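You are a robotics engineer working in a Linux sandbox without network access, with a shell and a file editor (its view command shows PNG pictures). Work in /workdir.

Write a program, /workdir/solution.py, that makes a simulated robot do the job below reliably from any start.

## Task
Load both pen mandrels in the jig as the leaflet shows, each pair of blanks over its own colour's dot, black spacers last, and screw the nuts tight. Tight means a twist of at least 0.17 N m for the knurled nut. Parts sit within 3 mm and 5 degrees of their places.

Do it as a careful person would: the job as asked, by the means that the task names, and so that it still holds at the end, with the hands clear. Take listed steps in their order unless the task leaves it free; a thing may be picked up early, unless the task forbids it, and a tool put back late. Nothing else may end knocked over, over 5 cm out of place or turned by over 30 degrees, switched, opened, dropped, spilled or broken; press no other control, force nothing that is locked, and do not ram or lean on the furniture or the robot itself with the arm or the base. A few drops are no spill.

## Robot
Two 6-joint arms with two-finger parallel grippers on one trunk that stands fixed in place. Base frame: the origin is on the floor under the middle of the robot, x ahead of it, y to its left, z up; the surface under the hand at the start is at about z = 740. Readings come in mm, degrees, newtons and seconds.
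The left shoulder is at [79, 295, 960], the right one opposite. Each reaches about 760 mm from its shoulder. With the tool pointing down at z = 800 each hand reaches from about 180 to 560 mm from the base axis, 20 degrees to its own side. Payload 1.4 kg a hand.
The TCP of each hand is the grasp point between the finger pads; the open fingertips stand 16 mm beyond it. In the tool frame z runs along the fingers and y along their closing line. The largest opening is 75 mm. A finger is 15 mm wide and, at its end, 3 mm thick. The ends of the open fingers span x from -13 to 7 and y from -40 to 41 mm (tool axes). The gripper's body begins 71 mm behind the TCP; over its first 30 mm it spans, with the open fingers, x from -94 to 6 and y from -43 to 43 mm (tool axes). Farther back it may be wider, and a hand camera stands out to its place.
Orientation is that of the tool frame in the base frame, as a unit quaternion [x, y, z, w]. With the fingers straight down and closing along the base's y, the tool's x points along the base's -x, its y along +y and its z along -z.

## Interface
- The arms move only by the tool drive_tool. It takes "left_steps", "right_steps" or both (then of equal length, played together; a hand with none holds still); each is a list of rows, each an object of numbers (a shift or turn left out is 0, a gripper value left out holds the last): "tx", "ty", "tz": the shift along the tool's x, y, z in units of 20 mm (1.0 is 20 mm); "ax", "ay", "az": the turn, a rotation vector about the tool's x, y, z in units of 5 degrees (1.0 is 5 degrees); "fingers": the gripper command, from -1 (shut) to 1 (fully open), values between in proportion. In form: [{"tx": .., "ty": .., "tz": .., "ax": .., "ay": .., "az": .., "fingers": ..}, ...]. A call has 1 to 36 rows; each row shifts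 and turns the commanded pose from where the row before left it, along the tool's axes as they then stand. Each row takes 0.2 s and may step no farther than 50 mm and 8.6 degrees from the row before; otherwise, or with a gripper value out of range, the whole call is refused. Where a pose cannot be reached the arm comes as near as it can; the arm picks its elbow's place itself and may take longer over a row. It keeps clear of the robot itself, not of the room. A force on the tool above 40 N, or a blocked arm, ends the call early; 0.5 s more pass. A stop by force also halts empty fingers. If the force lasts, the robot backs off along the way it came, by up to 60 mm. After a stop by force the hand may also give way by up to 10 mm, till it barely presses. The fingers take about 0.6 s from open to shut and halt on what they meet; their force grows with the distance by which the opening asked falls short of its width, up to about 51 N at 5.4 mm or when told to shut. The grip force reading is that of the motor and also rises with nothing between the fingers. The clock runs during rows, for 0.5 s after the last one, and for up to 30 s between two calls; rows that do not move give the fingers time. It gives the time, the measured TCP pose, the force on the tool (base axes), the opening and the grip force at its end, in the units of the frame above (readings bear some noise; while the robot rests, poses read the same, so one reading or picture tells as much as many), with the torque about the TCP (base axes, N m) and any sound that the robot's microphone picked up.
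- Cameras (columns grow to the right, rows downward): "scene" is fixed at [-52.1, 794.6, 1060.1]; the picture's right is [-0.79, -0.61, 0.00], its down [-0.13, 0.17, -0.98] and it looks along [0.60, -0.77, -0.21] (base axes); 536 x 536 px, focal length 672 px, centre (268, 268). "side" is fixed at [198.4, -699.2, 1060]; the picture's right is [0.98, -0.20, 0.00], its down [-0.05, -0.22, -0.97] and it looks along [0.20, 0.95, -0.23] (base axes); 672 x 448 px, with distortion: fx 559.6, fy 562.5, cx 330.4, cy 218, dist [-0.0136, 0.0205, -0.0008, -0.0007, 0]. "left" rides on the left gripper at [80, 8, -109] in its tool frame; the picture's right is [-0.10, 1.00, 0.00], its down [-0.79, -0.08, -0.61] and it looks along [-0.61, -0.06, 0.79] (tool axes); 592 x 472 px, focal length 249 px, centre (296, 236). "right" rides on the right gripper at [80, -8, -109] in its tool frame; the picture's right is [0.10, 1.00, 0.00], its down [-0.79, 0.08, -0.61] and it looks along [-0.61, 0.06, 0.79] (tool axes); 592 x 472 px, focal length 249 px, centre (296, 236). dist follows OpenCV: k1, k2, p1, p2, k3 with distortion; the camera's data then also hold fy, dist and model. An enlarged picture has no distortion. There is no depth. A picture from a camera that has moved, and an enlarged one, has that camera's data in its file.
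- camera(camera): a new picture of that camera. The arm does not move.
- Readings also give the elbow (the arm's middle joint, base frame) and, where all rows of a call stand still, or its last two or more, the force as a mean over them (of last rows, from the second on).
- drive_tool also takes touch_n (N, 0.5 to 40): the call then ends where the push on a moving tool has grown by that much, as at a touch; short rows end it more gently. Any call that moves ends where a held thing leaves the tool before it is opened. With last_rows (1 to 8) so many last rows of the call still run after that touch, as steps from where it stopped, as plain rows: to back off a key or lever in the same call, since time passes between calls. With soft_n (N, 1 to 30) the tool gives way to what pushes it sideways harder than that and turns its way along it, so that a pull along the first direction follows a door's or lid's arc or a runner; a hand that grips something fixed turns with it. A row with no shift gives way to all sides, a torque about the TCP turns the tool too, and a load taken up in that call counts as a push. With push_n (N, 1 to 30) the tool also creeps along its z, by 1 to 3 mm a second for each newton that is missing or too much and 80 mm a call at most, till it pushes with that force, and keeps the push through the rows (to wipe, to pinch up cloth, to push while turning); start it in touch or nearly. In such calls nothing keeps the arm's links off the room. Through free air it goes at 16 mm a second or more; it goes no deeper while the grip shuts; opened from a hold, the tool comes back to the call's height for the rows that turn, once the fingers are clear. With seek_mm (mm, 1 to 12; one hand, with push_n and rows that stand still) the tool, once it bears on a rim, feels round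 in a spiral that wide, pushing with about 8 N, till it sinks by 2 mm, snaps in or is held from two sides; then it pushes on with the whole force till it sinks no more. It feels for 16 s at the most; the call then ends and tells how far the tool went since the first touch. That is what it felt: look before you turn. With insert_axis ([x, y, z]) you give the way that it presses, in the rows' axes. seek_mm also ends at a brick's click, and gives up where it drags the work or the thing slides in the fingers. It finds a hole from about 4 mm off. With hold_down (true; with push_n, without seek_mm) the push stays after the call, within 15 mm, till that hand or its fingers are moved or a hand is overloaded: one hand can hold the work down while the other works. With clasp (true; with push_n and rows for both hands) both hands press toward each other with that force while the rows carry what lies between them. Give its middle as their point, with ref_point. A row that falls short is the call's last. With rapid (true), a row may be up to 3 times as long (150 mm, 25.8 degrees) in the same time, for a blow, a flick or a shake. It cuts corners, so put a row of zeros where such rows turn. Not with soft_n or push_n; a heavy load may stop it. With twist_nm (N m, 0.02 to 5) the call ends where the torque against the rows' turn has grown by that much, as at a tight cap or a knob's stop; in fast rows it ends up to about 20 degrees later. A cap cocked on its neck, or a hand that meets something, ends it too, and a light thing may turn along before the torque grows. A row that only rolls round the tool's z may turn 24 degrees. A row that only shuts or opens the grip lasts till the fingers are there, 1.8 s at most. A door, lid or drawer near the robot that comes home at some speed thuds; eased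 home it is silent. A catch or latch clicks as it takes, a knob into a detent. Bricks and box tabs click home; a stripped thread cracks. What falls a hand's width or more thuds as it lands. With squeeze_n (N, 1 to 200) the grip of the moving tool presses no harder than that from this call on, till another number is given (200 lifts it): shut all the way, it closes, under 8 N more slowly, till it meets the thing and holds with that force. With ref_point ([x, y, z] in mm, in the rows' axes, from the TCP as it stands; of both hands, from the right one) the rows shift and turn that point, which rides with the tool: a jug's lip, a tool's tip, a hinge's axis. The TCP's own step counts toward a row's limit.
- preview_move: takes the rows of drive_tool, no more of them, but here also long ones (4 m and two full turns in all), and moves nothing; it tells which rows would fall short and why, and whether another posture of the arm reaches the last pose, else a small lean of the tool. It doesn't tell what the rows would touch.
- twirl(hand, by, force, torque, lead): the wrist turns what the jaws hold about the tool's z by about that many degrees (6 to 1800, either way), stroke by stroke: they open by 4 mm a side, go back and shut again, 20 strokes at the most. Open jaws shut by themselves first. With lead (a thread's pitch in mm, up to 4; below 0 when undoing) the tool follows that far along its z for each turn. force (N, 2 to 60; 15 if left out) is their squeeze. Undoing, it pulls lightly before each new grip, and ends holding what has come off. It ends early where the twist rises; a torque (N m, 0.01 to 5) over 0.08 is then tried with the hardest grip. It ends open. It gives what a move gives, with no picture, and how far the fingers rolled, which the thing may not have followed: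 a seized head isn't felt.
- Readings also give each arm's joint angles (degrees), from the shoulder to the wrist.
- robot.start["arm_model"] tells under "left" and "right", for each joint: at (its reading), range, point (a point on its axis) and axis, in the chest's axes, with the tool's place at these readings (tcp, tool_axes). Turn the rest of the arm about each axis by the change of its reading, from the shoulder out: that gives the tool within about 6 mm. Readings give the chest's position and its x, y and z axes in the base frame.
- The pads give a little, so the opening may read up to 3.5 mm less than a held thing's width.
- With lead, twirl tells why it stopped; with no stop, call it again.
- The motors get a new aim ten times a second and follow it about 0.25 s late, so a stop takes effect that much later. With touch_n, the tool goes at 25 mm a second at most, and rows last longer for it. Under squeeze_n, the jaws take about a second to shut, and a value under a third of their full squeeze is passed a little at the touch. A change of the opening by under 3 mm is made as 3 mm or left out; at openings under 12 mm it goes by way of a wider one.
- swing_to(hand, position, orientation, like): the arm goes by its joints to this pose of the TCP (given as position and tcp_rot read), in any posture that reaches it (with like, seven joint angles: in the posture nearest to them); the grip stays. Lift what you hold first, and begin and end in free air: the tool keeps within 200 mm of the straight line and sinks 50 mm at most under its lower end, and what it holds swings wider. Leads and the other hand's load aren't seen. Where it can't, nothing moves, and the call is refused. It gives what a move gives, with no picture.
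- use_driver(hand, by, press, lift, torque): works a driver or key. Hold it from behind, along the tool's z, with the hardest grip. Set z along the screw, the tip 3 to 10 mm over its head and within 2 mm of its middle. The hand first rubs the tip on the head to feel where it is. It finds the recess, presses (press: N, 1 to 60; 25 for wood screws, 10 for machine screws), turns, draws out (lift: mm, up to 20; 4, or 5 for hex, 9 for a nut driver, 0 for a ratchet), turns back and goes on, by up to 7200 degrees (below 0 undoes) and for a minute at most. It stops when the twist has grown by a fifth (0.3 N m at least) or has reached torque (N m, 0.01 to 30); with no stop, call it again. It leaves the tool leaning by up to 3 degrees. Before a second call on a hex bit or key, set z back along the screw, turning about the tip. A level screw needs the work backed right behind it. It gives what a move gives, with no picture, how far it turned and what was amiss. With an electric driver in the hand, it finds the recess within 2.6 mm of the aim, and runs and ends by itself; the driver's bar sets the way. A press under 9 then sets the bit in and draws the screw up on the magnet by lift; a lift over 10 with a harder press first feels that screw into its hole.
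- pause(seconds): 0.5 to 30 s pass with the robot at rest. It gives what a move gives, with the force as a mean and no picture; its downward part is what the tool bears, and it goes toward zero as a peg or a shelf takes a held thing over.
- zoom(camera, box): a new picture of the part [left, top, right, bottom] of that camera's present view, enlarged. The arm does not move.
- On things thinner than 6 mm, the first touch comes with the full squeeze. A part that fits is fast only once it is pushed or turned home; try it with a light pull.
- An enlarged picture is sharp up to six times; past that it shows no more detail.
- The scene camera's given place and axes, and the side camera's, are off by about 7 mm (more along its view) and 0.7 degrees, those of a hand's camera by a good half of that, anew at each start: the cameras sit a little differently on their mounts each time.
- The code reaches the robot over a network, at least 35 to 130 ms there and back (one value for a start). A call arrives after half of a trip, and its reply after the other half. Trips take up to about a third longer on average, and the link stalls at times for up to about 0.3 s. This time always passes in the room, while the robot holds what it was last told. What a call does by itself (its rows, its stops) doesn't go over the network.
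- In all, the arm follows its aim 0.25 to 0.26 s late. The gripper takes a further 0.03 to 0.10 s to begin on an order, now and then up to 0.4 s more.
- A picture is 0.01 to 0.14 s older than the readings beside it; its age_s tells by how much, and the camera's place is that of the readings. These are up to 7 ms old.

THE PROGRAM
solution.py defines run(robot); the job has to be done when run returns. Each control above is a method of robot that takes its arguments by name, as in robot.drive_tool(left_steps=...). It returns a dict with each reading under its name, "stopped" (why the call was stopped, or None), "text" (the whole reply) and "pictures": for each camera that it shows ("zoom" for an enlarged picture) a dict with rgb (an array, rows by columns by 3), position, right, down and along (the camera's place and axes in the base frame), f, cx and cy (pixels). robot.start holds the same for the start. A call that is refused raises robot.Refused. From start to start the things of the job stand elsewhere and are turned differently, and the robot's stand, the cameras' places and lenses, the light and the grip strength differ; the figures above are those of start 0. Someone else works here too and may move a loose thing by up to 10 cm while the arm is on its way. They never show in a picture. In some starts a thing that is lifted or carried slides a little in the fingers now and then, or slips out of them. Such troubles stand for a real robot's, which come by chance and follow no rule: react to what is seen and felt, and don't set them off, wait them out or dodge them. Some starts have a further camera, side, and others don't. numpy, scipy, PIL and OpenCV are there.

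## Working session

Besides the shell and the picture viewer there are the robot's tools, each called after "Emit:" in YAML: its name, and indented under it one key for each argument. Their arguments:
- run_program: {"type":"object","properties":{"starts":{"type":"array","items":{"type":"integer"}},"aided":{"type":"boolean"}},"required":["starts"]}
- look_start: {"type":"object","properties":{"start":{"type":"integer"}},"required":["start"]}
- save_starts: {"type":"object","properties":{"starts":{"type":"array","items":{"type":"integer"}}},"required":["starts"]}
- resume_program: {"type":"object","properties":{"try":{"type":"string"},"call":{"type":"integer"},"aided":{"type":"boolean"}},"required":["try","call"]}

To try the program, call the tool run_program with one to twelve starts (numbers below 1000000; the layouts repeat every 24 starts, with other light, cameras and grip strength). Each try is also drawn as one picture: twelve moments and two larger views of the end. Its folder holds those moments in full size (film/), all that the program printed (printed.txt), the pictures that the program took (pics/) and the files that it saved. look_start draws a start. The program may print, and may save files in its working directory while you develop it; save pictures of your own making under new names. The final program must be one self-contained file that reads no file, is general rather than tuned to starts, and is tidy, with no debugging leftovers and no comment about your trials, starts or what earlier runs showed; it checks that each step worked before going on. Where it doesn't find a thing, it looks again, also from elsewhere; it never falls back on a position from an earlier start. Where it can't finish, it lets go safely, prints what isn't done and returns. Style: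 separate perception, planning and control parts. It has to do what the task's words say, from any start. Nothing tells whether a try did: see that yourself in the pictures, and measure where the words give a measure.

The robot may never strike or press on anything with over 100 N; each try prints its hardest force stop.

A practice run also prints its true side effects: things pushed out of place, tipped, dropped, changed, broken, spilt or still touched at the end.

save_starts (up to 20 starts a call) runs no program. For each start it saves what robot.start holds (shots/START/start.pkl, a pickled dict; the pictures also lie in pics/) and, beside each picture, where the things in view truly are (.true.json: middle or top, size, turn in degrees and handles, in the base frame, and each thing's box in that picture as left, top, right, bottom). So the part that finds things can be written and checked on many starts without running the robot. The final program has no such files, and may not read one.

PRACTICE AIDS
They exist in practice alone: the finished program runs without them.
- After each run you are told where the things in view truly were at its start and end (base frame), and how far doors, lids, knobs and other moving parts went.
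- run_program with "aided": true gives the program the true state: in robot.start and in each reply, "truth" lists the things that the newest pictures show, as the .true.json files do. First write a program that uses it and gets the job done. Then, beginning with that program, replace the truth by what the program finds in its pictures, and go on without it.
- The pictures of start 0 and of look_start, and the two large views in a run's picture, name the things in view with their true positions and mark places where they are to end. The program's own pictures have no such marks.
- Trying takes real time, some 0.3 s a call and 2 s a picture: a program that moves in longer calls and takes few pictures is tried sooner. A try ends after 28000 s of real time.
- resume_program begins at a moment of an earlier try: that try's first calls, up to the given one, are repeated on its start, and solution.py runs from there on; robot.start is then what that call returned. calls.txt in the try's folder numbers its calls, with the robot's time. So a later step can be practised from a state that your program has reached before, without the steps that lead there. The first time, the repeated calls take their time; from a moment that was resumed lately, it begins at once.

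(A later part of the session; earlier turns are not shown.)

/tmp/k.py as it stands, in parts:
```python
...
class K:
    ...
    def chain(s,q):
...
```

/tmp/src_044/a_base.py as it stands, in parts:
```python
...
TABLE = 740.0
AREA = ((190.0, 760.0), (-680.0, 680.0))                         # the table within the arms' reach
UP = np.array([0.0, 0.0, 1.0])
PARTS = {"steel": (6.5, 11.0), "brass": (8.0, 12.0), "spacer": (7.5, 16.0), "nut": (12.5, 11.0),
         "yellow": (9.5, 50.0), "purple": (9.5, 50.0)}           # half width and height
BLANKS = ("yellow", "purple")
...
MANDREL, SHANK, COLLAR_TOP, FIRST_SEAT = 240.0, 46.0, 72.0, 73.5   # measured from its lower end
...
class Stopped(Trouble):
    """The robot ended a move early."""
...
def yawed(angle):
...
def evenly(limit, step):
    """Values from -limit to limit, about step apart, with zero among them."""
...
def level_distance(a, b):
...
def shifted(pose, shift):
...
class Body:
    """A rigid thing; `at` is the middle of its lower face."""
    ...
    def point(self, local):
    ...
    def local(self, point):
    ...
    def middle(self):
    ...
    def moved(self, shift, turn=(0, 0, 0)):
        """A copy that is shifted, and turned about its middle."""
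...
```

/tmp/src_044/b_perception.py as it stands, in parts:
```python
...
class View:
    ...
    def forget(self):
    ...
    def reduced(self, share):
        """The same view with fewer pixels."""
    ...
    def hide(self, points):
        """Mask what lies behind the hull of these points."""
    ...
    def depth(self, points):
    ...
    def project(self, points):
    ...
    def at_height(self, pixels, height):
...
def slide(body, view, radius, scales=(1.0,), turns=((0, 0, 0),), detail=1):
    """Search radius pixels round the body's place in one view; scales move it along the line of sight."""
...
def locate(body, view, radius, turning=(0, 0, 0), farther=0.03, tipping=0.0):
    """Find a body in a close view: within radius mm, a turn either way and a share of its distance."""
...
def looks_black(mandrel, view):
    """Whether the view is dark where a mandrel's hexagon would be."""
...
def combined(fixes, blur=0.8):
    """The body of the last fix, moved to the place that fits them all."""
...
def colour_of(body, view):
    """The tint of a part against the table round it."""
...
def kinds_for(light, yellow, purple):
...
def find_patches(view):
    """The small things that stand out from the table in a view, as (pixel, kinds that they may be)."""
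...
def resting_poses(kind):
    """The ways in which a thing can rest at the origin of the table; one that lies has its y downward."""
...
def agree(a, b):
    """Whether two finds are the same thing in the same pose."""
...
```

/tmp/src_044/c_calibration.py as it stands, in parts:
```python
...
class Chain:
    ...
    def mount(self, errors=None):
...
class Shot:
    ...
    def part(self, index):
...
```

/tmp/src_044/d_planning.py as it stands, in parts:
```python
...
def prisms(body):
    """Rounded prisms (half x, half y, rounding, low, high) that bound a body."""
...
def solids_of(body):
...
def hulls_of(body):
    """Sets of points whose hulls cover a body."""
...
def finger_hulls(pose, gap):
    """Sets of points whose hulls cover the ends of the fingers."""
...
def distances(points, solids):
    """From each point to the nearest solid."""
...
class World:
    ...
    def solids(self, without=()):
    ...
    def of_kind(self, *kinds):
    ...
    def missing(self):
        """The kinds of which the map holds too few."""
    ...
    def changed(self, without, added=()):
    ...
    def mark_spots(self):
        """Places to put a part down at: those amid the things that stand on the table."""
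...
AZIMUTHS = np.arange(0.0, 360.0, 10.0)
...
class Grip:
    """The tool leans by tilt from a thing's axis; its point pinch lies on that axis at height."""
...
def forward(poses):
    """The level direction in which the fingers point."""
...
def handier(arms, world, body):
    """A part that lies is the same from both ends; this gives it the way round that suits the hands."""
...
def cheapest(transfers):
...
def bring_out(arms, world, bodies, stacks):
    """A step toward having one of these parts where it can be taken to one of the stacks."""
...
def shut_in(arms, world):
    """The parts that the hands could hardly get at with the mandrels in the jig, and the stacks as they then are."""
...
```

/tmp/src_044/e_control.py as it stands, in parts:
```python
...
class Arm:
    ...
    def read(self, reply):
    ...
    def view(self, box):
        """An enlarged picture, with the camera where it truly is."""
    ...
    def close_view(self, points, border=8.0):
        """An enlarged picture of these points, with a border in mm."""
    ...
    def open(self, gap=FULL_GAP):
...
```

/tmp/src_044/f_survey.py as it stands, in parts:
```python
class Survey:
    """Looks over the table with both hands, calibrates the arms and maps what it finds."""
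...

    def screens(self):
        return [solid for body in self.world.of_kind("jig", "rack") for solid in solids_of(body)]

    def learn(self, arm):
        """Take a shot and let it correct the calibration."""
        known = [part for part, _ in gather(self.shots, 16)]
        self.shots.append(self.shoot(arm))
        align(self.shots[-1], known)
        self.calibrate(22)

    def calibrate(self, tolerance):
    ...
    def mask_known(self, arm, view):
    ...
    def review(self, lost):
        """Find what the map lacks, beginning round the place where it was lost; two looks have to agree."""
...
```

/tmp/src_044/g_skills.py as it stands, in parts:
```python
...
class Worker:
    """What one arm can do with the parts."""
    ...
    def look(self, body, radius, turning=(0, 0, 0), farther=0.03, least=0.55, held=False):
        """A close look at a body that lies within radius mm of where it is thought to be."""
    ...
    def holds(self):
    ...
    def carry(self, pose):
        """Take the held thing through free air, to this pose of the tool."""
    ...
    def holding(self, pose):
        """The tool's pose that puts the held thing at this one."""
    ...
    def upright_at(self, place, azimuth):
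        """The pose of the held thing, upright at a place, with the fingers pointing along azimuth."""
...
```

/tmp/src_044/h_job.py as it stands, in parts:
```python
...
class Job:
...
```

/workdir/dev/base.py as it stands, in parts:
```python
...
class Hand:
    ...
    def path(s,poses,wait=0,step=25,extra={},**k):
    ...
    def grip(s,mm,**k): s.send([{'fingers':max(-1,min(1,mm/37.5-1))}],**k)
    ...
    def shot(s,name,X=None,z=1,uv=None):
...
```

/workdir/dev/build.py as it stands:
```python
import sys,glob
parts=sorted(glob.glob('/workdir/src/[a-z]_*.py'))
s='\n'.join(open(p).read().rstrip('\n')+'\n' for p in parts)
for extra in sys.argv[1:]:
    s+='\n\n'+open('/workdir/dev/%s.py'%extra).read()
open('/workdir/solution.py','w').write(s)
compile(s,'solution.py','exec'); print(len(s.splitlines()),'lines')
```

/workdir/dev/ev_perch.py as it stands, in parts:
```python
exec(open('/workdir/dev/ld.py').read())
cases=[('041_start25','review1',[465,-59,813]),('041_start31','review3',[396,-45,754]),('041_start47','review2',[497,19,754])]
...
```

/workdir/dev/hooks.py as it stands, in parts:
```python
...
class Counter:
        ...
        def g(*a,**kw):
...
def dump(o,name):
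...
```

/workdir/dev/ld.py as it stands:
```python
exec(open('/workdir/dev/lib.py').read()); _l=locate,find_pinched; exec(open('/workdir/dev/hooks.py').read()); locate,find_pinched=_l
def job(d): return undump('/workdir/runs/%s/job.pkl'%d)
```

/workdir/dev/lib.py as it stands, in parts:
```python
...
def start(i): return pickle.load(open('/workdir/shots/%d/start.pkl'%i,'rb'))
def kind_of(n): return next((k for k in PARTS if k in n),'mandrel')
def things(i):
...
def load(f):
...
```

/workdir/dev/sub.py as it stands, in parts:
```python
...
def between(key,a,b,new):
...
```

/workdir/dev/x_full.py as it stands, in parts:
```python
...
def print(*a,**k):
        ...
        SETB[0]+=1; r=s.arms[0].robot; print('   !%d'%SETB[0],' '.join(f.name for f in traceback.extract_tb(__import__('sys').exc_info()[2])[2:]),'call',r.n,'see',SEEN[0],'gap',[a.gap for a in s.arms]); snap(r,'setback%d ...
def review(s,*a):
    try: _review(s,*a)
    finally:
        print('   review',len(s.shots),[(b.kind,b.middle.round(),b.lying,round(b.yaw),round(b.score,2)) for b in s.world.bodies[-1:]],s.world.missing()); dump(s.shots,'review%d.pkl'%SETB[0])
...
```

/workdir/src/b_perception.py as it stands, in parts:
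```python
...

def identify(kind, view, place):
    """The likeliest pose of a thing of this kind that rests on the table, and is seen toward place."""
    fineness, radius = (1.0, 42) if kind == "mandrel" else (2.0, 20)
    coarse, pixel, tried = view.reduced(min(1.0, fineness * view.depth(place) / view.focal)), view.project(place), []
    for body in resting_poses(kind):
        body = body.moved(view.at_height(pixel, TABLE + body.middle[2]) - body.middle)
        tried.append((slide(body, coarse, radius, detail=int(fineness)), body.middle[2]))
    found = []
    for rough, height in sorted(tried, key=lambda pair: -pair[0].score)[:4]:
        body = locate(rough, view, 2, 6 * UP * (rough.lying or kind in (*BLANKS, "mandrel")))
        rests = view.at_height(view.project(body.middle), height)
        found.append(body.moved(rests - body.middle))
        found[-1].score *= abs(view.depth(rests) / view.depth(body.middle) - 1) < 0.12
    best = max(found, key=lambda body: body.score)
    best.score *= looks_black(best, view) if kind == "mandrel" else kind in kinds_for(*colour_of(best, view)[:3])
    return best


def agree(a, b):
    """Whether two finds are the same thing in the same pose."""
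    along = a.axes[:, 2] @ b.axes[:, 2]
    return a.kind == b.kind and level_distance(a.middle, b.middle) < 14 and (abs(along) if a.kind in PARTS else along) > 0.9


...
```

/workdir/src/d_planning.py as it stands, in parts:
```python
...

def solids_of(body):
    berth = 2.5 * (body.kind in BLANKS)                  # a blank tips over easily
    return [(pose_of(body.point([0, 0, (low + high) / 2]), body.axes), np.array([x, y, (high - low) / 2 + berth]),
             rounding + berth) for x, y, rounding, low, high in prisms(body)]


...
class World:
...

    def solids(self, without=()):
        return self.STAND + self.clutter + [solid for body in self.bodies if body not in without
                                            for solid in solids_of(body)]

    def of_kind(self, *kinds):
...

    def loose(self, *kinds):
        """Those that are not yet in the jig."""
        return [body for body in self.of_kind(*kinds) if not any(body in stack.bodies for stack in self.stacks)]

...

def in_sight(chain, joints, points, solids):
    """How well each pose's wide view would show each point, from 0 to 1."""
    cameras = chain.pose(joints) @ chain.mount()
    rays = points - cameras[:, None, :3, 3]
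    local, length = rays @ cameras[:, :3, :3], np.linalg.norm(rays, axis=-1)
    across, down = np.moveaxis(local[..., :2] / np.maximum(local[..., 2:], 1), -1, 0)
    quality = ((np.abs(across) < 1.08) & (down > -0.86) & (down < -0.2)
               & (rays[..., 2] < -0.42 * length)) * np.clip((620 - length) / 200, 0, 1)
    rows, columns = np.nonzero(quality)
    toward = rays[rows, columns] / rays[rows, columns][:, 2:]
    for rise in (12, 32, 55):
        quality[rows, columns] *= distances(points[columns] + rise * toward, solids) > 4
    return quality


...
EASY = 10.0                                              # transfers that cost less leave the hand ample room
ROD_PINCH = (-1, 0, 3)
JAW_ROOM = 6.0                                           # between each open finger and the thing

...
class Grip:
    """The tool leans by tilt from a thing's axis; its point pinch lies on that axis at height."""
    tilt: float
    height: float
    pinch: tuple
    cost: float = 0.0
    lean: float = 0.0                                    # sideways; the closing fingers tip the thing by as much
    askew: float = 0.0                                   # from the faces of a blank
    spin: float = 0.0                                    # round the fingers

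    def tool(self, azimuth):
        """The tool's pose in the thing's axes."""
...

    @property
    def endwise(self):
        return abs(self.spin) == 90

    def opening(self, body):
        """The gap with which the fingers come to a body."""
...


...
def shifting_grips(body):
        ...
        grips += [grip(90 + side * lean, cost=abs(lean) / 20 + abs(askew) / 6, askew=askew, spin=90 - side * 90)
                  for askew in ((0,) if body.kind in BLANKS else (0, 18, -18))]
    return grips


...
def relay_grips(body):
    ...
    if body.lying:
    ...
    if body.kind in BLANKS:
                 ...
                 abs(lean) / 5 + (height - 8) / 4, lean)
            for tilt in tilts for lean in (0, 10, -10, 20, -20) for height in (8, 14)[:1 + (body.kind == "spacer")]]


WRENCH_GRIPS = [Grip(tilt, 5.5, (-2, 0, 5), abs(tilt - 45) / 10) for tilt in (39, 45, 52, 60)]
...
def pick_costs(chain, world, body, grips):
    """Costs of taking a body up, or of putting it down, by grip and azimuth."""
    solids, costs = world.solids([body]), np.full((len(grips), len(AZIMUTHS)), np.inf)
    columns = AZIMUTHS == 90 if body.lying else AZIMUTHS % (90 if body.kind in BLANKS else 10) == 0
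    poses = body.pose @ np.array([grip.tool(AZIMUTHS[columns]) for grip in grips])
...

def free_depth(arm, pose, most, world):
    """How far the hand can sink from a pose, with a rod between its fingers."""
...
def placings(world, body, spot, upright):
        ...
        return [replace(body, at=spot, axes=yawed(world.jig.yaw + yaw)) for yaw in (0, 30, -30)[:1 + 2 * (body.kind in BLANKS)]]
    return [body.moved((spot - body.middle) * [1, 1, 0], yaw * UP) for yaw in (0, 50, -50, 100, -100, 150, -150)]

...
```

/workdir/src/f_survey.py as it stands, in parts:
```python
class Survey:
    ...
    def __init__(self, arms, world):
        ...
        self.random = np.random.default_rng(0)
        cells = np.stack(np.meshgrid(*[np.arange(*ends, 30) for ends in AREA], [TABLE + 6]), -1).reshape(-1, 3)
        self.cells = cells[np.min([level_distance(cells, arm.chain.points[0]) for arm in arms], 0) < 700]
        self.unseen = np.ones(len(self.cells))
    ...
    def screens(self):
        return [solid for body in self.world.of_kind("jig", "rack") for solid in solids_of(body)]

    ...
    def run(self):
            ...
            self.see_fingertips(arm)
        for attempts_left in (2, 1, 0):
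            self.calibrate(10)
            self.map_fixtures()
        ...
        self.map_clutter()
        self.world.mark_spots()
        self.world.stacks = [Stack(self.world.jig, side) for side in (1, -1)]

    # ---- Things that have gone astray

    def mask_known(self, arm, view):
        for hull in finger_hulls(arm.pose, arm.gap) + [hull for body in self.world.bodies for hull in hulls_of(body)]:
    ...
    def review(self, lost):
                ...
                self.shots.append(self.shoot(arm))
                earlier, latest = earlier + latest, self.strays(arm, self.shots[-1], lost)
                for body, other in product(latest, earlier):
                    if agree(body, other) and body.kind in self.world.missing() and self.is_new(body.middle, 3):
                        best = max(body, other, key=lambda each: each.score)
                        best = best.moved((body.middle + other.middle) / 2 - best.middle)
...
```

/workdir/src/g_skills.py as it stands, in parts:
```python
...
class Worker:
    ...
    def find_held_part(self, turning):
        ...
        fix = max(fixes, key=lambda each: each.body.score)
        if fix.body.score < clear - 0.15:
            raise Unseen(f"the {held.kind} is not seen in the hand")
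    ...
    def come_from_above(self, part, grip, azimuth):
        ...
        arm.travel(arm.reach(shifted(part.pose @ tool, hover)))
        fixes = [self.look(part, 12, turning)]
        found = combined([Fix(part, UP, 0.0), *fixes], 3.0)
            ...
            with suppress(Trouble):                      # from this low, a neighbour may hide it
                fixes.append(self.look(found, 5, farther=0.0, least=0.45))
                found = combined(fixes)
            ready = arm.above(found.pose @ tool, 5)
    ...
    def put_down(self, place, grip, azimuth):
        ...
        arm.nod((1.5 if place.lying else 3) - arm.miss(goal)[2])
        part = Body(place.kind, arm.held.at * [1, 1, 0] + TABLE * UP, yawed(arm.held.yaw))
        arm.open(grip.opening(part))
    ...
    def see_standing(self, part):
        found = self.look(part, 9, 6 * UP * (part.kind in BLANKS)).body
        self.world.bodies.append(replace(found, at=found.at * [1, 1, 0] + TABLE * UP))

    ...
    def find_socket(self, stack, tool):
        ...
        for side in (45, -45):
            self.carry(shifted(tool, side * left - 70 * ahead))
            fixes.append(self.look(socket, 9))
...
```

```bash
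cd /workdir; cat > /tmp/e.py <<'E'
import sys; sys.path.insert(0,'/workdir/dev'); from sub import *
# 1 socket in view
sub('d','''def free_depth(arm''','''def outlook(chain, tool, place):
    """How far the tool has to draw back from this pose for its camera to show a place under it."""
    for back in np.arange(70.0, 131, 10):
        camera = shifted(tool, -back * forward(tool)) @ chain.mount()
        _, down, along = (place - camera[:3, 3]) @ camera[:3, :3]
        if down > -0.8 * along:
            break
    return back


def free_depth(arm''')
sub('g','''            self.carry(shifted(tool, side * left - 70 * ahead))''','''            self.carry(shifted(tool, side * left - outlook(self.arm.chain, tool, socket.at) * ahead))''')
# 2 thresholds
sub('g','''        if fix.body.score < clear - 0.15:''','''        if fix.body.score < 0.33:''')
sub('g','''        fixes = [self.look(part, 12, turning)]''','''        least = 0.3 if part.lying and part.kind == "steel" else 0.55   # its flank mirrors the table
        fixes = [self.look(part, 12, turning, least=least)]''')
sub('g','''farther=0.0, least=0.45))
                found = combined(fixes)''','''farther=0.0, least=min(least, 0.45)))
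                found = combined(fixes)''')
# 3 perched parts
between('b','def identify(kind','def agree(','''def seen_toward(kind, view, pixel):
    """The poses in which a thing that rests on the table would show at this pixel."""
    return [body.moved(view.at_height(pixel, TABLE + body.middle[2]) - body.middle) for body in resting_poses(kind)]


def identify(guesses, view):
    """The likeliest pose of a thing that rests near one of the guesses."""
    kind = guesses[0].kind
    fineness, radius = (1.0, 42) if kind == "mandrel" else (2.0, 20)
    coarse, found = view.reduced(min(1.0, fineness * view.depth(guesses[0].middle) / view.focal)), []
    tried = sorted(((slide(body, coarse, radius, detail=int(fineness)), body.middle[2]) for body in guesses),
                   key=lambda pair: -pair[0].score)
    for rough, height in [pair for pair in tried if pair[0].lying][:4] + [pair for pair in tried if not pair[0].lying][:3]:
        body = locate(rough, view, 2, 6 * UP * (rough.lying or kind in (*BLANKS, "mandrel")))
        rests = view.at_height(view.project(body.middle), height)
        found.append(body.moved(rests - body.middle))
        found[-1].score *= abs(view.depth(rests) / view.depth(body.middle) - 1) < 0.12
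    best = max(found, key=lambda body: body.score)
    best.score *= looks_black(best, view) if kind == "mandrel" else kind in kinds_for(*colour_of(best, view)[:3])
    return best


''')
E
python3 /tmp/e.py; grep -n "identify" -r src dev/*.py | head -20
```

```text
src/f_survey.py:155:                found.append(max((identify(kind, close, place) for kind in kinds), key=lambda body: body.score))
src/b_perception.py:670:def identify(guesses, view):
dev/ev_patch.py:13:            if c is not None: b=identify(kind,c,pl); out[-1]+='(%.2f %s e%.0f y%.0f)'%(b.score,'L' if b.lying else 'S',level_distance(b.middle,p),b.yaw)
dev/ev_stray.py:19:        t=time.time(); g=identify('steel',v,body.middle); print(k,body.at[:2].round(),'old %.2f new %.2f'%(f.score,g.score),g.lying,g.middle.round(1),'%.0f'%wrap(g.yaw,180),'%.1f'%(time.time()-t))
```

```bash
cd /workdir; cat > /tmp/e.py <<'E'
import sys; sys.path.insert(0,'/workdir/dev'); from sub import *
between('f','    def mask_known(','    def review(','''    def masked(self, arm, view, bodies):
        for hull in finger_hulls(arm.pose, arm.gap) + [hull for body in bodies for hull in hulls_of(body)]:
            view.hide(hull)
        return view

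    def is_new(self, place, least, without=()):
        """Whether a place is this far from all that the map holds."""
        return AREA[0][0] - 30 < place[0] < AREA[0][1] and distances(place[None], self.world.solids(without))[0] > least

    def strays(self, arm, shot, lost):
        """The missing things that close views show where a shot has something that is not on the map."""
        view, tried, found = self.masked(arm, shot.view, self.world.bodies), [], []
        patches = sorted(find_patches(view), key=lambda patch: level_distance(view.at_height(patch[0], TABLE), lost))
        for pixel, kinds in [(pixel, (kind,)) for kind, pixel, *_ in shot.sightings] + patches:
            place = view.at_height(pixel, TABLE + 8)
            kinds = [kind for kind in self.world.missing() if kind in kinds]
            new = self.is_new(place, 5) or "mandrel" in kinds and self.is_new(view.at_height(pixel, TABLE + SHANK + 13), 5)
            if (kinds and new and len(tried) < 7 and level_distance(place, view.eye) < 520
                    and all(level_distance(place, other) > 10 for other in tried)):
                tried.append(place)
                close = self.masked(arm, arm.close_view(place[None], 75 if "mandrel" in kinds else 35), self.world.bodies)
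                found.append(max((identify(seen_toward(kind, close, close.project(place)), close) for kind in kinds),
                                 key=lambda body: body.score))
        return [body for body in found if body.score > 0.55 and self.is_new(body.middle, 3)]

    def perched(self, arm):
        """The missing parts that close views show on the jig or on the rack."""
        found = []
        for fixture, kind in product(self.world.fixtures, set(self.world.missing()) & set(PARTS)):
            places = perches_of(fixture)
            places = places[in_sight(arm.chain, arm.joints[None], places, self.screens())[0] > 0.7] - OVER_FLOOR
            if len(places) > 5:
                close = self.masked(arm, arm.close_view(places, 20), self.world.of_kind(*PARTS))
                found.append(identify([body.moved(place) for place in places for body in resting_poses(kind)], close))
        return [body for body in found if body.score > 0.55]

''')
sub('f','''                earlier, latest = earlier + latest, self.strays(arm, self.shots[-1], lost)
''','''                earlier, latest = earlier + latest, self.strays(arm, self.shots[-1], lost)
                latest += self.perched(arm) if len(self.shots) > 2 else []
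''')
sub('f','''self.is_new(body.middle, 3):
                        best''','''self.is_new(body.middle, 1, self.world.fixtures):
                        best''')
sub('f','''self.world.of_kind("jig", "rack") for solid''','''self.world.fixtures for solid''')
sub('f',''', [TABLE + 6]), -1).reshape(-1, 3)
''',''', TABLE), -1).reshape(-1, 3) + OVER_FLOOR
''')
sub('f','''        self.world.mark_spots()
''','''        self.world.mark_spots()
        self.cells = np.vstack([self.cells, *map(perches_of, self.world.fixtures)])
''')
sub('f','''        for attempts_left in (2, 1, 0):
            self.calibrate(10)''','''        for attempts_left in (2, 1, 0):
            self.calibrate(10)''')
sub('d','''def in_sight(chain''','''OVER_FLOOR = 6.0 * UP                                    # where a small part would show


def perches_of(fixture):
    """Places over the top and the foot of the jig or the rack, where a dropped part may come to rest."""
    (x, y, _, _, top), (foot_x, foot_y, _, _, foot) = prisms(fixture)
    plate = [(u, v, top) for u, v in product(evenly(x - 8, 17), evenly(y - 8, 17))]
    ledge = [(u, v, foot) for u, v in product(evenly(foot_x - 7, 17), evenly(foot_y - 7, 17)) if abs(u) > x or abs(v) > y]
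    return fixture.point(plate + ledge) + OVER_FLOOR


def in_sight(chain''')
sub('d','''    def loose(self''','''    @property
    def fixtures(self):
        return self.of_kind("jig", "rack")

    def loose(self''')
# heights of places
sub('g','''        part = Body(place.kind, arm.held.at * [1, 1, 0] + TABLE * UP, yawed(arm.held.yaw))''','''        part = Body(place.kind, np.r_[arm.held.at[:2], place.at[2]], yawed(arm.held.yaw))''')
sub('g','''replace(found, at=found.at * [1, 1, 0] + TABLE * UP))''','''replace(found, at=np.r_[found.at[:2], part.at[2]]))''')
sub('d','''body.moved((spot - body.middle) * [1, 1, 0], yaw * UP)''','''body.moved(spot + PARTS[body.kind][0] * UP - body.middle, yaw * UP)''')
E
python3 /tmp/e.py; cat > /tmp/v.py <<'E'
exec(open('/workdir/dev/ld.py').read())
import glob
# how near do parts stand to the fixtures at the start?
seen=set()
for d in sorted(glob.glob('/workdir/runs/0[3-4]*_start*/job.pkl')):
    n=d.split('/')[3]; st=int(n.split('start')[1])
    if st%24 in seen: continue
    try: J=job(n)
    except Exception as e: continue
    if not J.world.jig: continue
    seen.add(st%24)
    try: T=things(st%24)
    except: continue
    S=[s for b in J.world.fixtures for s in solids_of(b)]
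    P=np.array([t['centre'] for t in T if kind_of(t['name'])!='mandrel'],float)
    if st<24 and len(P): print(n,np.sort(distances(P,S))[:4].round())
E
python3 /tmp/v.py; cat dev/ev_lie.py
```

```text
031_start0 [38. 42. 43. 48.]
034_start1 [35. 36. 40. 44.]
034_start2 [39. 52. 53. 63.]
034_start3 [25. 50. 53. 54.]
035_start5 [37. 37. 43. 48.]
036_start10 [37. 45. 56. 62.]
036_start11 [32. 39. 41. 44.]
036_start12 [40. 44. 50. 68.]
036_start13 [14. 22. 43. 47.]
036_start14 [29. 31. 32. 39.]
036_start15 [49. 66. 76. 83.]
036_start16 [-0. 21. 37. 41.]
036_start4 [19. 46. 50. 51.]
036_start6 [24. 31. 33. 38.]
036_start7 [31. 51. 55. 60.]
036_start8 [26. 33. 38. 43.]
036_start9 [25. 33. 46. 58.]
040_start18 [40. 41. 57. 71.]
040_start19 [46. 52. 55. 57.]
040_start20 [29. 39. 58. 60.]
040_start21 [29. 31. 42. 54.]
040_start22 [14. 41. 43. 44.]
import sys
exec(open('/workdir/dev/ld.py').read())
kind=sys.argv[1]; rng=np.random.default_rng(1); ok=n=0
for d in sys.argv[2:]:
    J=job(d); W=J.world; W.mishaps=[]
    if kind=='mandrel':
        for s in W.stacks: s.bodies=s.bodies[:0]
        W.bodies=[b for b in W.bodies if b.at[2]<760 and b.kind!='mandrel' or b is W.of_kind('mandrel')[0]]
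    out=[]
    for t in range(400):
        b=resting_poses(kind)[0]; b=replace(b,feature=None,pivot=None)
        spot=W.spots[rng.integers(len(W.spots))]+np.r_[rng.normal(size=2)*25,0]
        b=b.moved(0.,rng.uniform(0,360)*UP); b=b.moved((spot-b.at)*[1,1,0]+TABLE*UP)
        pts=b.point(np.outer(np.linspace(0,b.height,12),UP))
        if distances(pts,W.solids()).min()<(12 if kind=='mandrel' else PARTS[kind][0]+2) or b.at[0]<200: continue
        W2=W.changed([],[b]); t0=time.time()
        if kind=='mandrel': T=raising(J.arms,W2,b)
        else:
            b2=handier(J.arms,W,b); W2=W.changed([],[b2]); T=bring_out(J.arms,W2,[b2],W2.stacks[:1]); b=b2
        n+=1; ok+=T is not None
        out.append('%s:%d:%s'%(b.middle[:2].round().astype(int),bearing(b.axes[:,2]),T and ('%s%d/%.0f'%(T.arm.side[0],T.grip.tilt,T.cost)+('L' if T.goal is not None and T.goal.lying else '') if T.body is b else 'other')))
        if len(out)>=8: break
    print(d,' '.join(out).replace('[ ','['))
print(ok,'of',n)
```

```bash
cd /workdir; cat > /tmp/e.py <<'E'
import sys; sys.path.insert(0,'/workdir/dev'); from sub import *
sub('d','''def solids_of(body):
    berth = 2.5 * (body.kind in BLANKS)                  # a blank tips over easily
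''','''def solids_of(body, slack=0.0):
    """A blank, which tips over easily, is given a berth; the jig and the rack may be given slack."""
    berth = 2.5 if body.kind in BLANKS else -slack * (body.kind in ("jig", "rack"))
''')
sub('d','''    def solids(self, without=()):
        return self.STAND + self.clutter + [solid for body in self.bodies if body not in without
                                            for solid in solids_of(body)]
''','''    def solids(self, without=(), slack=0.0):
        return self.STAND + self.clutter + [solid for body in self.bodies if body not in without
                                            for solid in solids_of(body, slack)]

    def screens(self):
        return [solid for body in self.fixtures for solid in solids_of(body)]
''')
between('f','    def screens(self)','    def learn(','')
s=open('/workdir/src/f_survey.py').read().replace('self.screens()','self.world.screens()'); open('/workdir/src/f_survey.py','w').write(s)
sub('d','''    solids, costs = world.solids([body]), np.full((len(grips), len(AZIMUTHS)), np.inf)
''','''    cornered = body.kind in PARTS and (body.lying or distances(body.at[None], world.screens())[0] < 12)
    solids, costs = world.solids([body], BRUSH * cornered), np.full((len(grips), len(AZIMUTHS)), np.inf)
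''')
sub('d','''JAW_ROOM = 6.0 ''','''BRUSH = 5.0                                              # how far the fingers may be bent aside by the jig
JAW_ROOM = 6.0 ''')
E
python3 /tmp/e.py; cat > dev/ev_pp.py <<'E'
import sys
exec(open('/workdir/dev/ld.py').read())
rng=np.random.default_rng(int(os.environ.get('SEED',1))); from collections import Counter as C; tal=C()
for d in sys.argv[3:]:
    J=job(d); W=J.world; W.mishaps=[]; out=[]
    kind=sys.argv[1]; r,h=PARTS[kind]
    for t in range(3000):
        where=['top','near','end','far','table'][len(out)%5]
        u,v={'top':(rng.uniform(-30,30),rng.uniform(-82,82)),'near':(-rng.uniform(36,46),rng.uniform(-95,95)),'far':(rng.uniform(36,46),rng.uniform(-95,95)),
             'end':(rng.uniform(-44,44),rng.choice([1,-1])*rng.uniform(88,98)),'table':(-rng.uniform(50,68),rng.uniform(-100,100))}[where]
        z={'top':67,'table':0}.get(where,8); P=resting_poses(kind)
        b=(P[0].moved(0.,rng.uniform(0,360)*UP) if sys.argv[2]=='L' else P[-1]).moved(W.jig.point([u,v,z]))
        pts=b.point(np.outer(np.linspace(0,1,5)*(h-2*min(r,h/2))+min(r,h/2),UP))
        if distances(pts+(r+1)*UP*(not b.lying)*0,[s for x in W.bodies for s in solids_of(x,2)]).min()<min(r,h/2)+(0 if where!='top' else 0): continue
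        b=handier(J.arms,W,b); W2=W.changed([],[b]); t0=time.time()
        T=bring_out(J.arms,W2,[b],W2.stacks[:1])
        tal[where,T is not None]+=1
        out.append('%s(%d,%d):%s'%(where,u,v,T and ('%s%d/%.0f'%(T.arm.side[0],T.grip.tilt,T.cost)+('L' if T.goal is not None and T.goal.lying else '') if T.body is b else 'other')))
        if len(out)>=10: break
    print(d,[len(s.bodies) for s in W.stacks],' '.join(out),flush=True)
print(sorted(tal.items()))
E
(time python3 dev/ev_pp.py steel S 041_start25 041_start31 041_start47 041_start29) > /tmp/o1 2>&1 & python3 dev/ev_pp.py steel L 041_start25 041_start31 041_start47; wait; cat /tmp/o1
```

```text
041_start25 [1, 1] top(0,73):None near(-39,-8):None end(41,89):None far(36,26):None table(-51,71):other top(22,-4):None near(-40,74):None end(-29,-91):other far(37,25):None table(-54,52):other
041_start31 [1, 1] top(-22,-20):r60/7 near(-39,-35):None end(0,90):None far(37,44):None table(-63,-28):r68/5 top(-7,-19):r90/11L near(-45,-45):None end(25,-94):r65/13L far(45,7):None table(-52,-90):other
041_start47 [1, 1] top(-18,6):l68/6 near(-38,-44):None end(-7,96):None far(39,-69):None table(-64,57):l68/5 top(10,31):None near(-41,10):None end(7,-88):None far(42,-86):None table(-53,-51):r90/11L
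[(('end', False), 4), (('end', True), 2), (('far', False), 6), (('near', False), 6), (('table', True), 6), (('top', False), 3), (('top', True), 3)]
041_start25 [1, 1] top(0,73):l45/10 near(-43,-37):r45/6 end(-19,-97):r39/10 far(41,48):None table(-66,-15):r45/4 top(5,-77):r45/6 near(-44,-63):r45/6 end(-6,96):None far(38,-46):None table(-58,-26):r39/4
041_start31 [1, 1] top(-23,-48):l45/5 near(-41,-80):r45/7 end(30,-95):r39/6 far(42,36):None table(-58,94):l32/4 top(-12,40):r45/7 near(-42,-26):r45/8 end(8,90):None far(41,21):None table(-53,-61):l45/5
041_start47 [1, 1] top(2,-8):r45/12 near(-38,-44):None end(-24,92):l45/7 far(45,48):None table(-61,23):l45/5 top(-28,50):l45/5 near(-39,48):None end(5,-94):r45/8 far(36,-54):None table(-55,64):l45/4
041_start29 [4, 5] top(7,0):None near(-39,33):None end(-26,-91):r45/6 far(45,-17):None table(-57,-29):r4/10 top(28,-54):None near(-40,39):None end(-26,89):l45/9 far(41,-14):None table(-54,25):r45/4
[(('end', False), 2), (('end', True), 6), (('far', False), 8), (('near', False), 4), (('near', True), 4), (('table', True), 8), (('top', False), 2), (('top', True), 6)]

real	1m20.119s
user	2m2.192s
sys	0m3.200s
```

```bash
cd /workdir; cat > /tmp/e.py <<'E'
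import sys; sys.path.insert(0,'/workdir/dev'); from sub import *
sub('d','''ROD_PINCH = (-1, 0, 3)
''','''ROD_PINCH, SHALLOW_PINCH = (-1, 0, 3), (-1.5, 0, 14)     # the shallow one is for parts that touch a wall
''')
sub('d','''                  for askew in ((0,) if body.kind in BLANKS else (0, 18, -18))]
    return grips
''','''                  for askew in ((0,) if body.kind in BLANKS else (0, 18, -18))]
    return grips + [replace(each, pinch=SHALLOW_PINCH, cost=each.cost + 4) for each in grips if 42 in (abs(each.askew), abs(each.tilt - 90))]
''')
sub('d','''            for tilt in tilts for lean in (0, 10, -10, 20, -20) for height in (8, 14)[:1 + (body.kind == "spacer")]]
''','''            for tilt in tilts for lean in (0, 10, -10, 20, -20) for height in (8, 14)[:1 + (body.kind == "spacer")]
            ] + [Grip(tilt, 8.2, SHALLOW_PINCH, 4) for tilt in (43, 48)]
''')
sub('d','BRUSH = 5.0','BRUSH = 6.0')
E
python3 /tmp/e.py; (time python3 dev/ev_pp.py steel S 041_start25 041_start31 041_start47 041_start29) > /tmp/o1 2>&1 & python3 dev/ev_pp.py steel L 041_start25 041_start31 041_start47; wait; cat /tmp/o1
```

```text
041_start25 [1, 1] top(0,73):None near(-39,-8):other end(41,89):None far(36,26):None table(-51,71):other top(22,-4):None near(-40,74):other end(-29,-91):other far(37,25):None table(-54,52):other
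041_start31 [1, 1] top(-22,-20):r60/7 near(-39,-35):None end(0,90):None far(37,44):None table(-63,-28):r68/4 top(-7,-19):r118/19L near(-45,-45):l90/20L end(25,-94):r60/11 far(45,7):None table(-52,-90):other
041_start47 [1, 1] top(-18,6):l68/6 near(-38,-44):None end(-7,96):l90/28L far(39,-69):None table(-64,57):l68/4 top(10,31):None near(-41,10):None end(7,-88):None far(42,-86):None table(-53,-51):r90/11L
[(('end', False), 3), (('end', True), 3), (('far', False), 6), (('near', False), 3), (('near', True), 3), (('table', True), 6), (('top', False), 3), (('top', True), 3)]
041_start25 [1, 1] top(0,73):l45/10 near(-43,-37):r45/6 end(-19,-97):r39/8 far(41,48):None table(-66,-15):r45/4 top(5,-77):r45/6 near(-44,-63):r45/5 end(-6,96):l45/13 far(38,-46):None table(-58,-26):l39/4
041_start31 [1, 1] top(-23,-48):l45/5 near(-41,-80):r45/6 end(30,-95):r39/5 far(42,36):None table(-58,94):l32/4 top(-12,40):r45/7 near(-42,-26):r45/7 end(8,90):None far(41,21):None table(-53,-61):l45/5
041_start47 [1, 1] top(2,-8):r45/11 near(-38,-44):l48/14 end(-24,92):l45/6 far(45,48):None table(-61,23):l45/5 top(-28,50):l45/5 near(-39,48):l48/14 end(5,-94):r45/7 far(36,-54):None table(-55,64):l45/4
041_start29 [4, 5] top(7,0):None near(-39,33):r48/14 end(-26,-91):r45/6 far(45,-17):None table(-57,-29):r4/9 top(28,-54):None near(-40,39):l45/14 end(-26,89):l45/9 far(41,-14):None table(-54,25):r45/4
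[(('end', False), 1), (('end', True), 7), (('far', False), 8), (('near', True), 8), (('table', True), 8), (('top', False), 2), (('top', True), 6)]

real	1m29.250s
user	2m7.089s
sys	0m3.629s
```

```bash
cd /workdir; cat > /tmp/e.py <<'E'
import sys; sys.path.insert(0,'/workdir/dev'); from sub import *
between('d','''    if not any(stack.bodies for stack in world.stacks):
        parts, later''','''    option = (cheapest(raising''','''    urgent, later = [part for part in world.loose(*PARTS) if part.at[2] > TABLE + 40], stacks
    if not any(stack.bodies for stack in world.stacks):
        urgent, later = shut_in(arms, world)
    for part in urgent:                                  # they would only get harder to reach
        early = bring_out(arms, world, [part], later)
        if early:
            return early
''')
E
python3 /tmp/e.py; cat > dev/x_drop.py <<'E'
# lets go of held parts on purpose over the jig
KINDS={'steel':2,'yellow':1,'purple':1,'brass':2,'spacer':1,'nut':0}
Job.MOST_SETBACKS=40
RNG=[None]; IDS=[]
_engage=Worker.engage
def engage(s,stack,azimuth):
    arm=s.arm; k=arm.load.kind
    if RNG[0] is None: RNG[0]=np.random.default_rng(int(abs(arm.robot.start['left_position'][0])*10))
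    if KINDS[k]>0:
        KINDS[k]-=1; R=RNG[0]; jig=s.world.jig
        for _ in range(99):
            p=jig.point([R.uniform(-47,0),R.uniform(-90,90),R.uniform(215,225)]) 
            if min(level_distance(p,t.socket) for t in s.world.stacks)>16 and level_distance(p,stack.socket)<60: break
        s.carry(s.holding(s.upright_at(p,azimuth)))
        print('   INJECT',k,jig.local(arm.held.at).round(),'call',arm.robot.n)
        arm.read(arm.robot.drive_tool(**{arm.side+'_steps':[{'fingers':2*(arm.gap+7)/75-1}]}))
        arm.read(arm.robot.drive_tool(**{arm.side+'_steps':[{'fingers':-1.}]}))
        raise Stopped('the held thing left (on purpose)')
    _engage(s,stack,azimuth)
Worker.engage=engage
_identify=identify
def identify(guesses,view):
    b=_identify(guesses,view); v=copy(view); v.forget()
    if len(guesses)>60 and guesses[0].kind!='mandrel':
        IDS.append((SETB[0],[g.middle for g in guesses[::len(resting_poses(b.kind))]],v,b)); dump(IDS,'ids.pkl'); print('   perch',b.kind,b.middle.round(),b.lying,'%.2f'%b.score)
    return b
identify.__name__='identify'
_review2=Survey.review
def review2(s,*a):
    T=s.arms[0].robot.camera(camera='scene').get('truth') or []
    print('   truth',[(t['name'][:7],np.round(t['centre']).astype(int).tolist(),t.get('tilt'),s.world.jig.local(np.array(t['centre'],float)).round().tolist()) for t in T if kind_of(t['name']) in s.world.missing() and min(np.linalg.norm(b.middle-t['centre']) for b in s.world.bodies)>11])
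    _review2(s,*a)
Survey.review=review2
def kind_of(n): return next((k for k in PARTS if k in n),'mandrel')
E
cat dev/x_short.py; python3 dev/build.py hooks x_full x_drop; cat dev/dryall.sh; sed -n 1,60p dev/dry.py
```

```text
LEVEL=3
class Enough(Exception): pass
_step2=Job.step
def step2(s):
    if not s.worker and min(len(k.bodies) for k in s.world.stacks)>=LEVEL: raise Hopeless('enough')
    _step2(s)
Job.step=step2
3231 lines
#!/bin/bash
cd /workdir; (timeout 570 python3 dev/dry.py 0 1 2 3 4 5 6 7 8 9 10 11 > /tmp/d1.txt 2>&1 & timeout 570 python3 dev/dry.py 12 13 14 15 16 17 18 19 20 21 22 23 > /tmp/d2.txt 2>&1; wait); cat /tmp/d1.txt /tmp/d2.txt | sed 's/\[8, 8\] \[True, True\]/ok/' | cut -c1-250 | awk '/ ok /{printf "%s(%s) ",$1,$6;next}{print}'
"""kinematic dry run of the whole job"""
exec(open('/workdir/dev/ev_plan.py').read().split("if __name__")[0])
import traceback
_print=print
def print(*a,**k):
    if not str(a[0]).startswith('  '): _print('    ',*a,**k)
MIN=[]
def glide(s,way,rest=2,**o):
    way=np.array(way); 
    if not o.get('twist_nm') is None:
        s.turns+=abs(difference(s.chain.pose(way[-1]),s.pose)[5])
    s.joints=way[-1]+RNG.normal(0,.08,6); s.t+=.2*(len(way)+rest)+.6; s.n+=1
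    if o.get('twist_nm') and s.turns>2100: s.turns=0; raise Stopped('twist')
def tap(s,w): s.joints=s.joints+w; s.t+=1.4; s.n+=1
def aopen(s,gap=75): s.load=None; s._gap=gap; s.n+=1; s.t+=1
def ashut(s,f): s._gap=s.width; s.n+=1; s.t+=1.5
Arm.glide,Arm.tap,Arm.open,Arm.shut,Arm.resync=glide,tap,aopen,ashut,lambda s:None
Arm.gap=property(lambda s:s._gap); Arm._gap=75; Arm.t=Arm.n=Arm.turns=0; Arm.width=25
_close=Worker.close_on
def close_on(s,b,g): s.arm.width=width_of(b); _close(s,b,g)
def look(s,body,*a,**k):
    s.arm.n+=1; p=contour(body,s.arm.frame.eye)[0]
    if s.arm.frame.shows(p).mean()<.6: print('out of view',body.kind,body.pivot,'%.2f'%s.arm.frame.shows(p).mean(),traceback.extract_stack()[-2].name)
    return Fix(replace(body,score=.9),unit(body.middle-s.arm.frame.eye),1.0,None)
def fhm(s,sunk):
    s.arm.n+=1; return Fix(replace(s.arm.held,score=.9),unit(s.arm.held.middle-s.arm.frame.eye))
Worker.find_held_mandrel=fhm
Worker.close_on,Worker.look,Worker.wrench=close_on,look,lambda s,*a:.3
def srun(s):
    for a in s.arms: a.rise()
def review(s,*a): raise SystemExit('review')
Survey.run=srun
def step(s):
  try: _step(s)
  except Trouble:
    print(''.join(l for l in traceback.format_exc().splitlines(True) if ' in ' in l and 'File' in l)[-420:].replace('  File "/workdir/src/','').replace('\n',' ')); s.bad=True
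    raise
_step=Job.step; Job.step=step; Survey.review=lambda s,*a:None
if __name__=='__main__':
  for st in map(int,sys.argv[1:]) if sys.argv[1:] else range(24):
    RNG=np.random.default_rng(st); t=time.time(); J=Job(Fake(start(st))); W=world_of(st); J.world.__dict__.update(W.__dict__); J.MOST_SETBACKS=3
    try: J.work(); J.finish()
    except Hopeless as e: print('FAILED',e)
    _print(st,[len(s.bodies) for s in J.world.stacks],[s.tight for s in J.world.stacks],'calls',sum(a.n for a in J.arms),'t %.0f'%sum(a.t for a in J.arms),'%.0fs'%(time.time()-t),flush=True)
```

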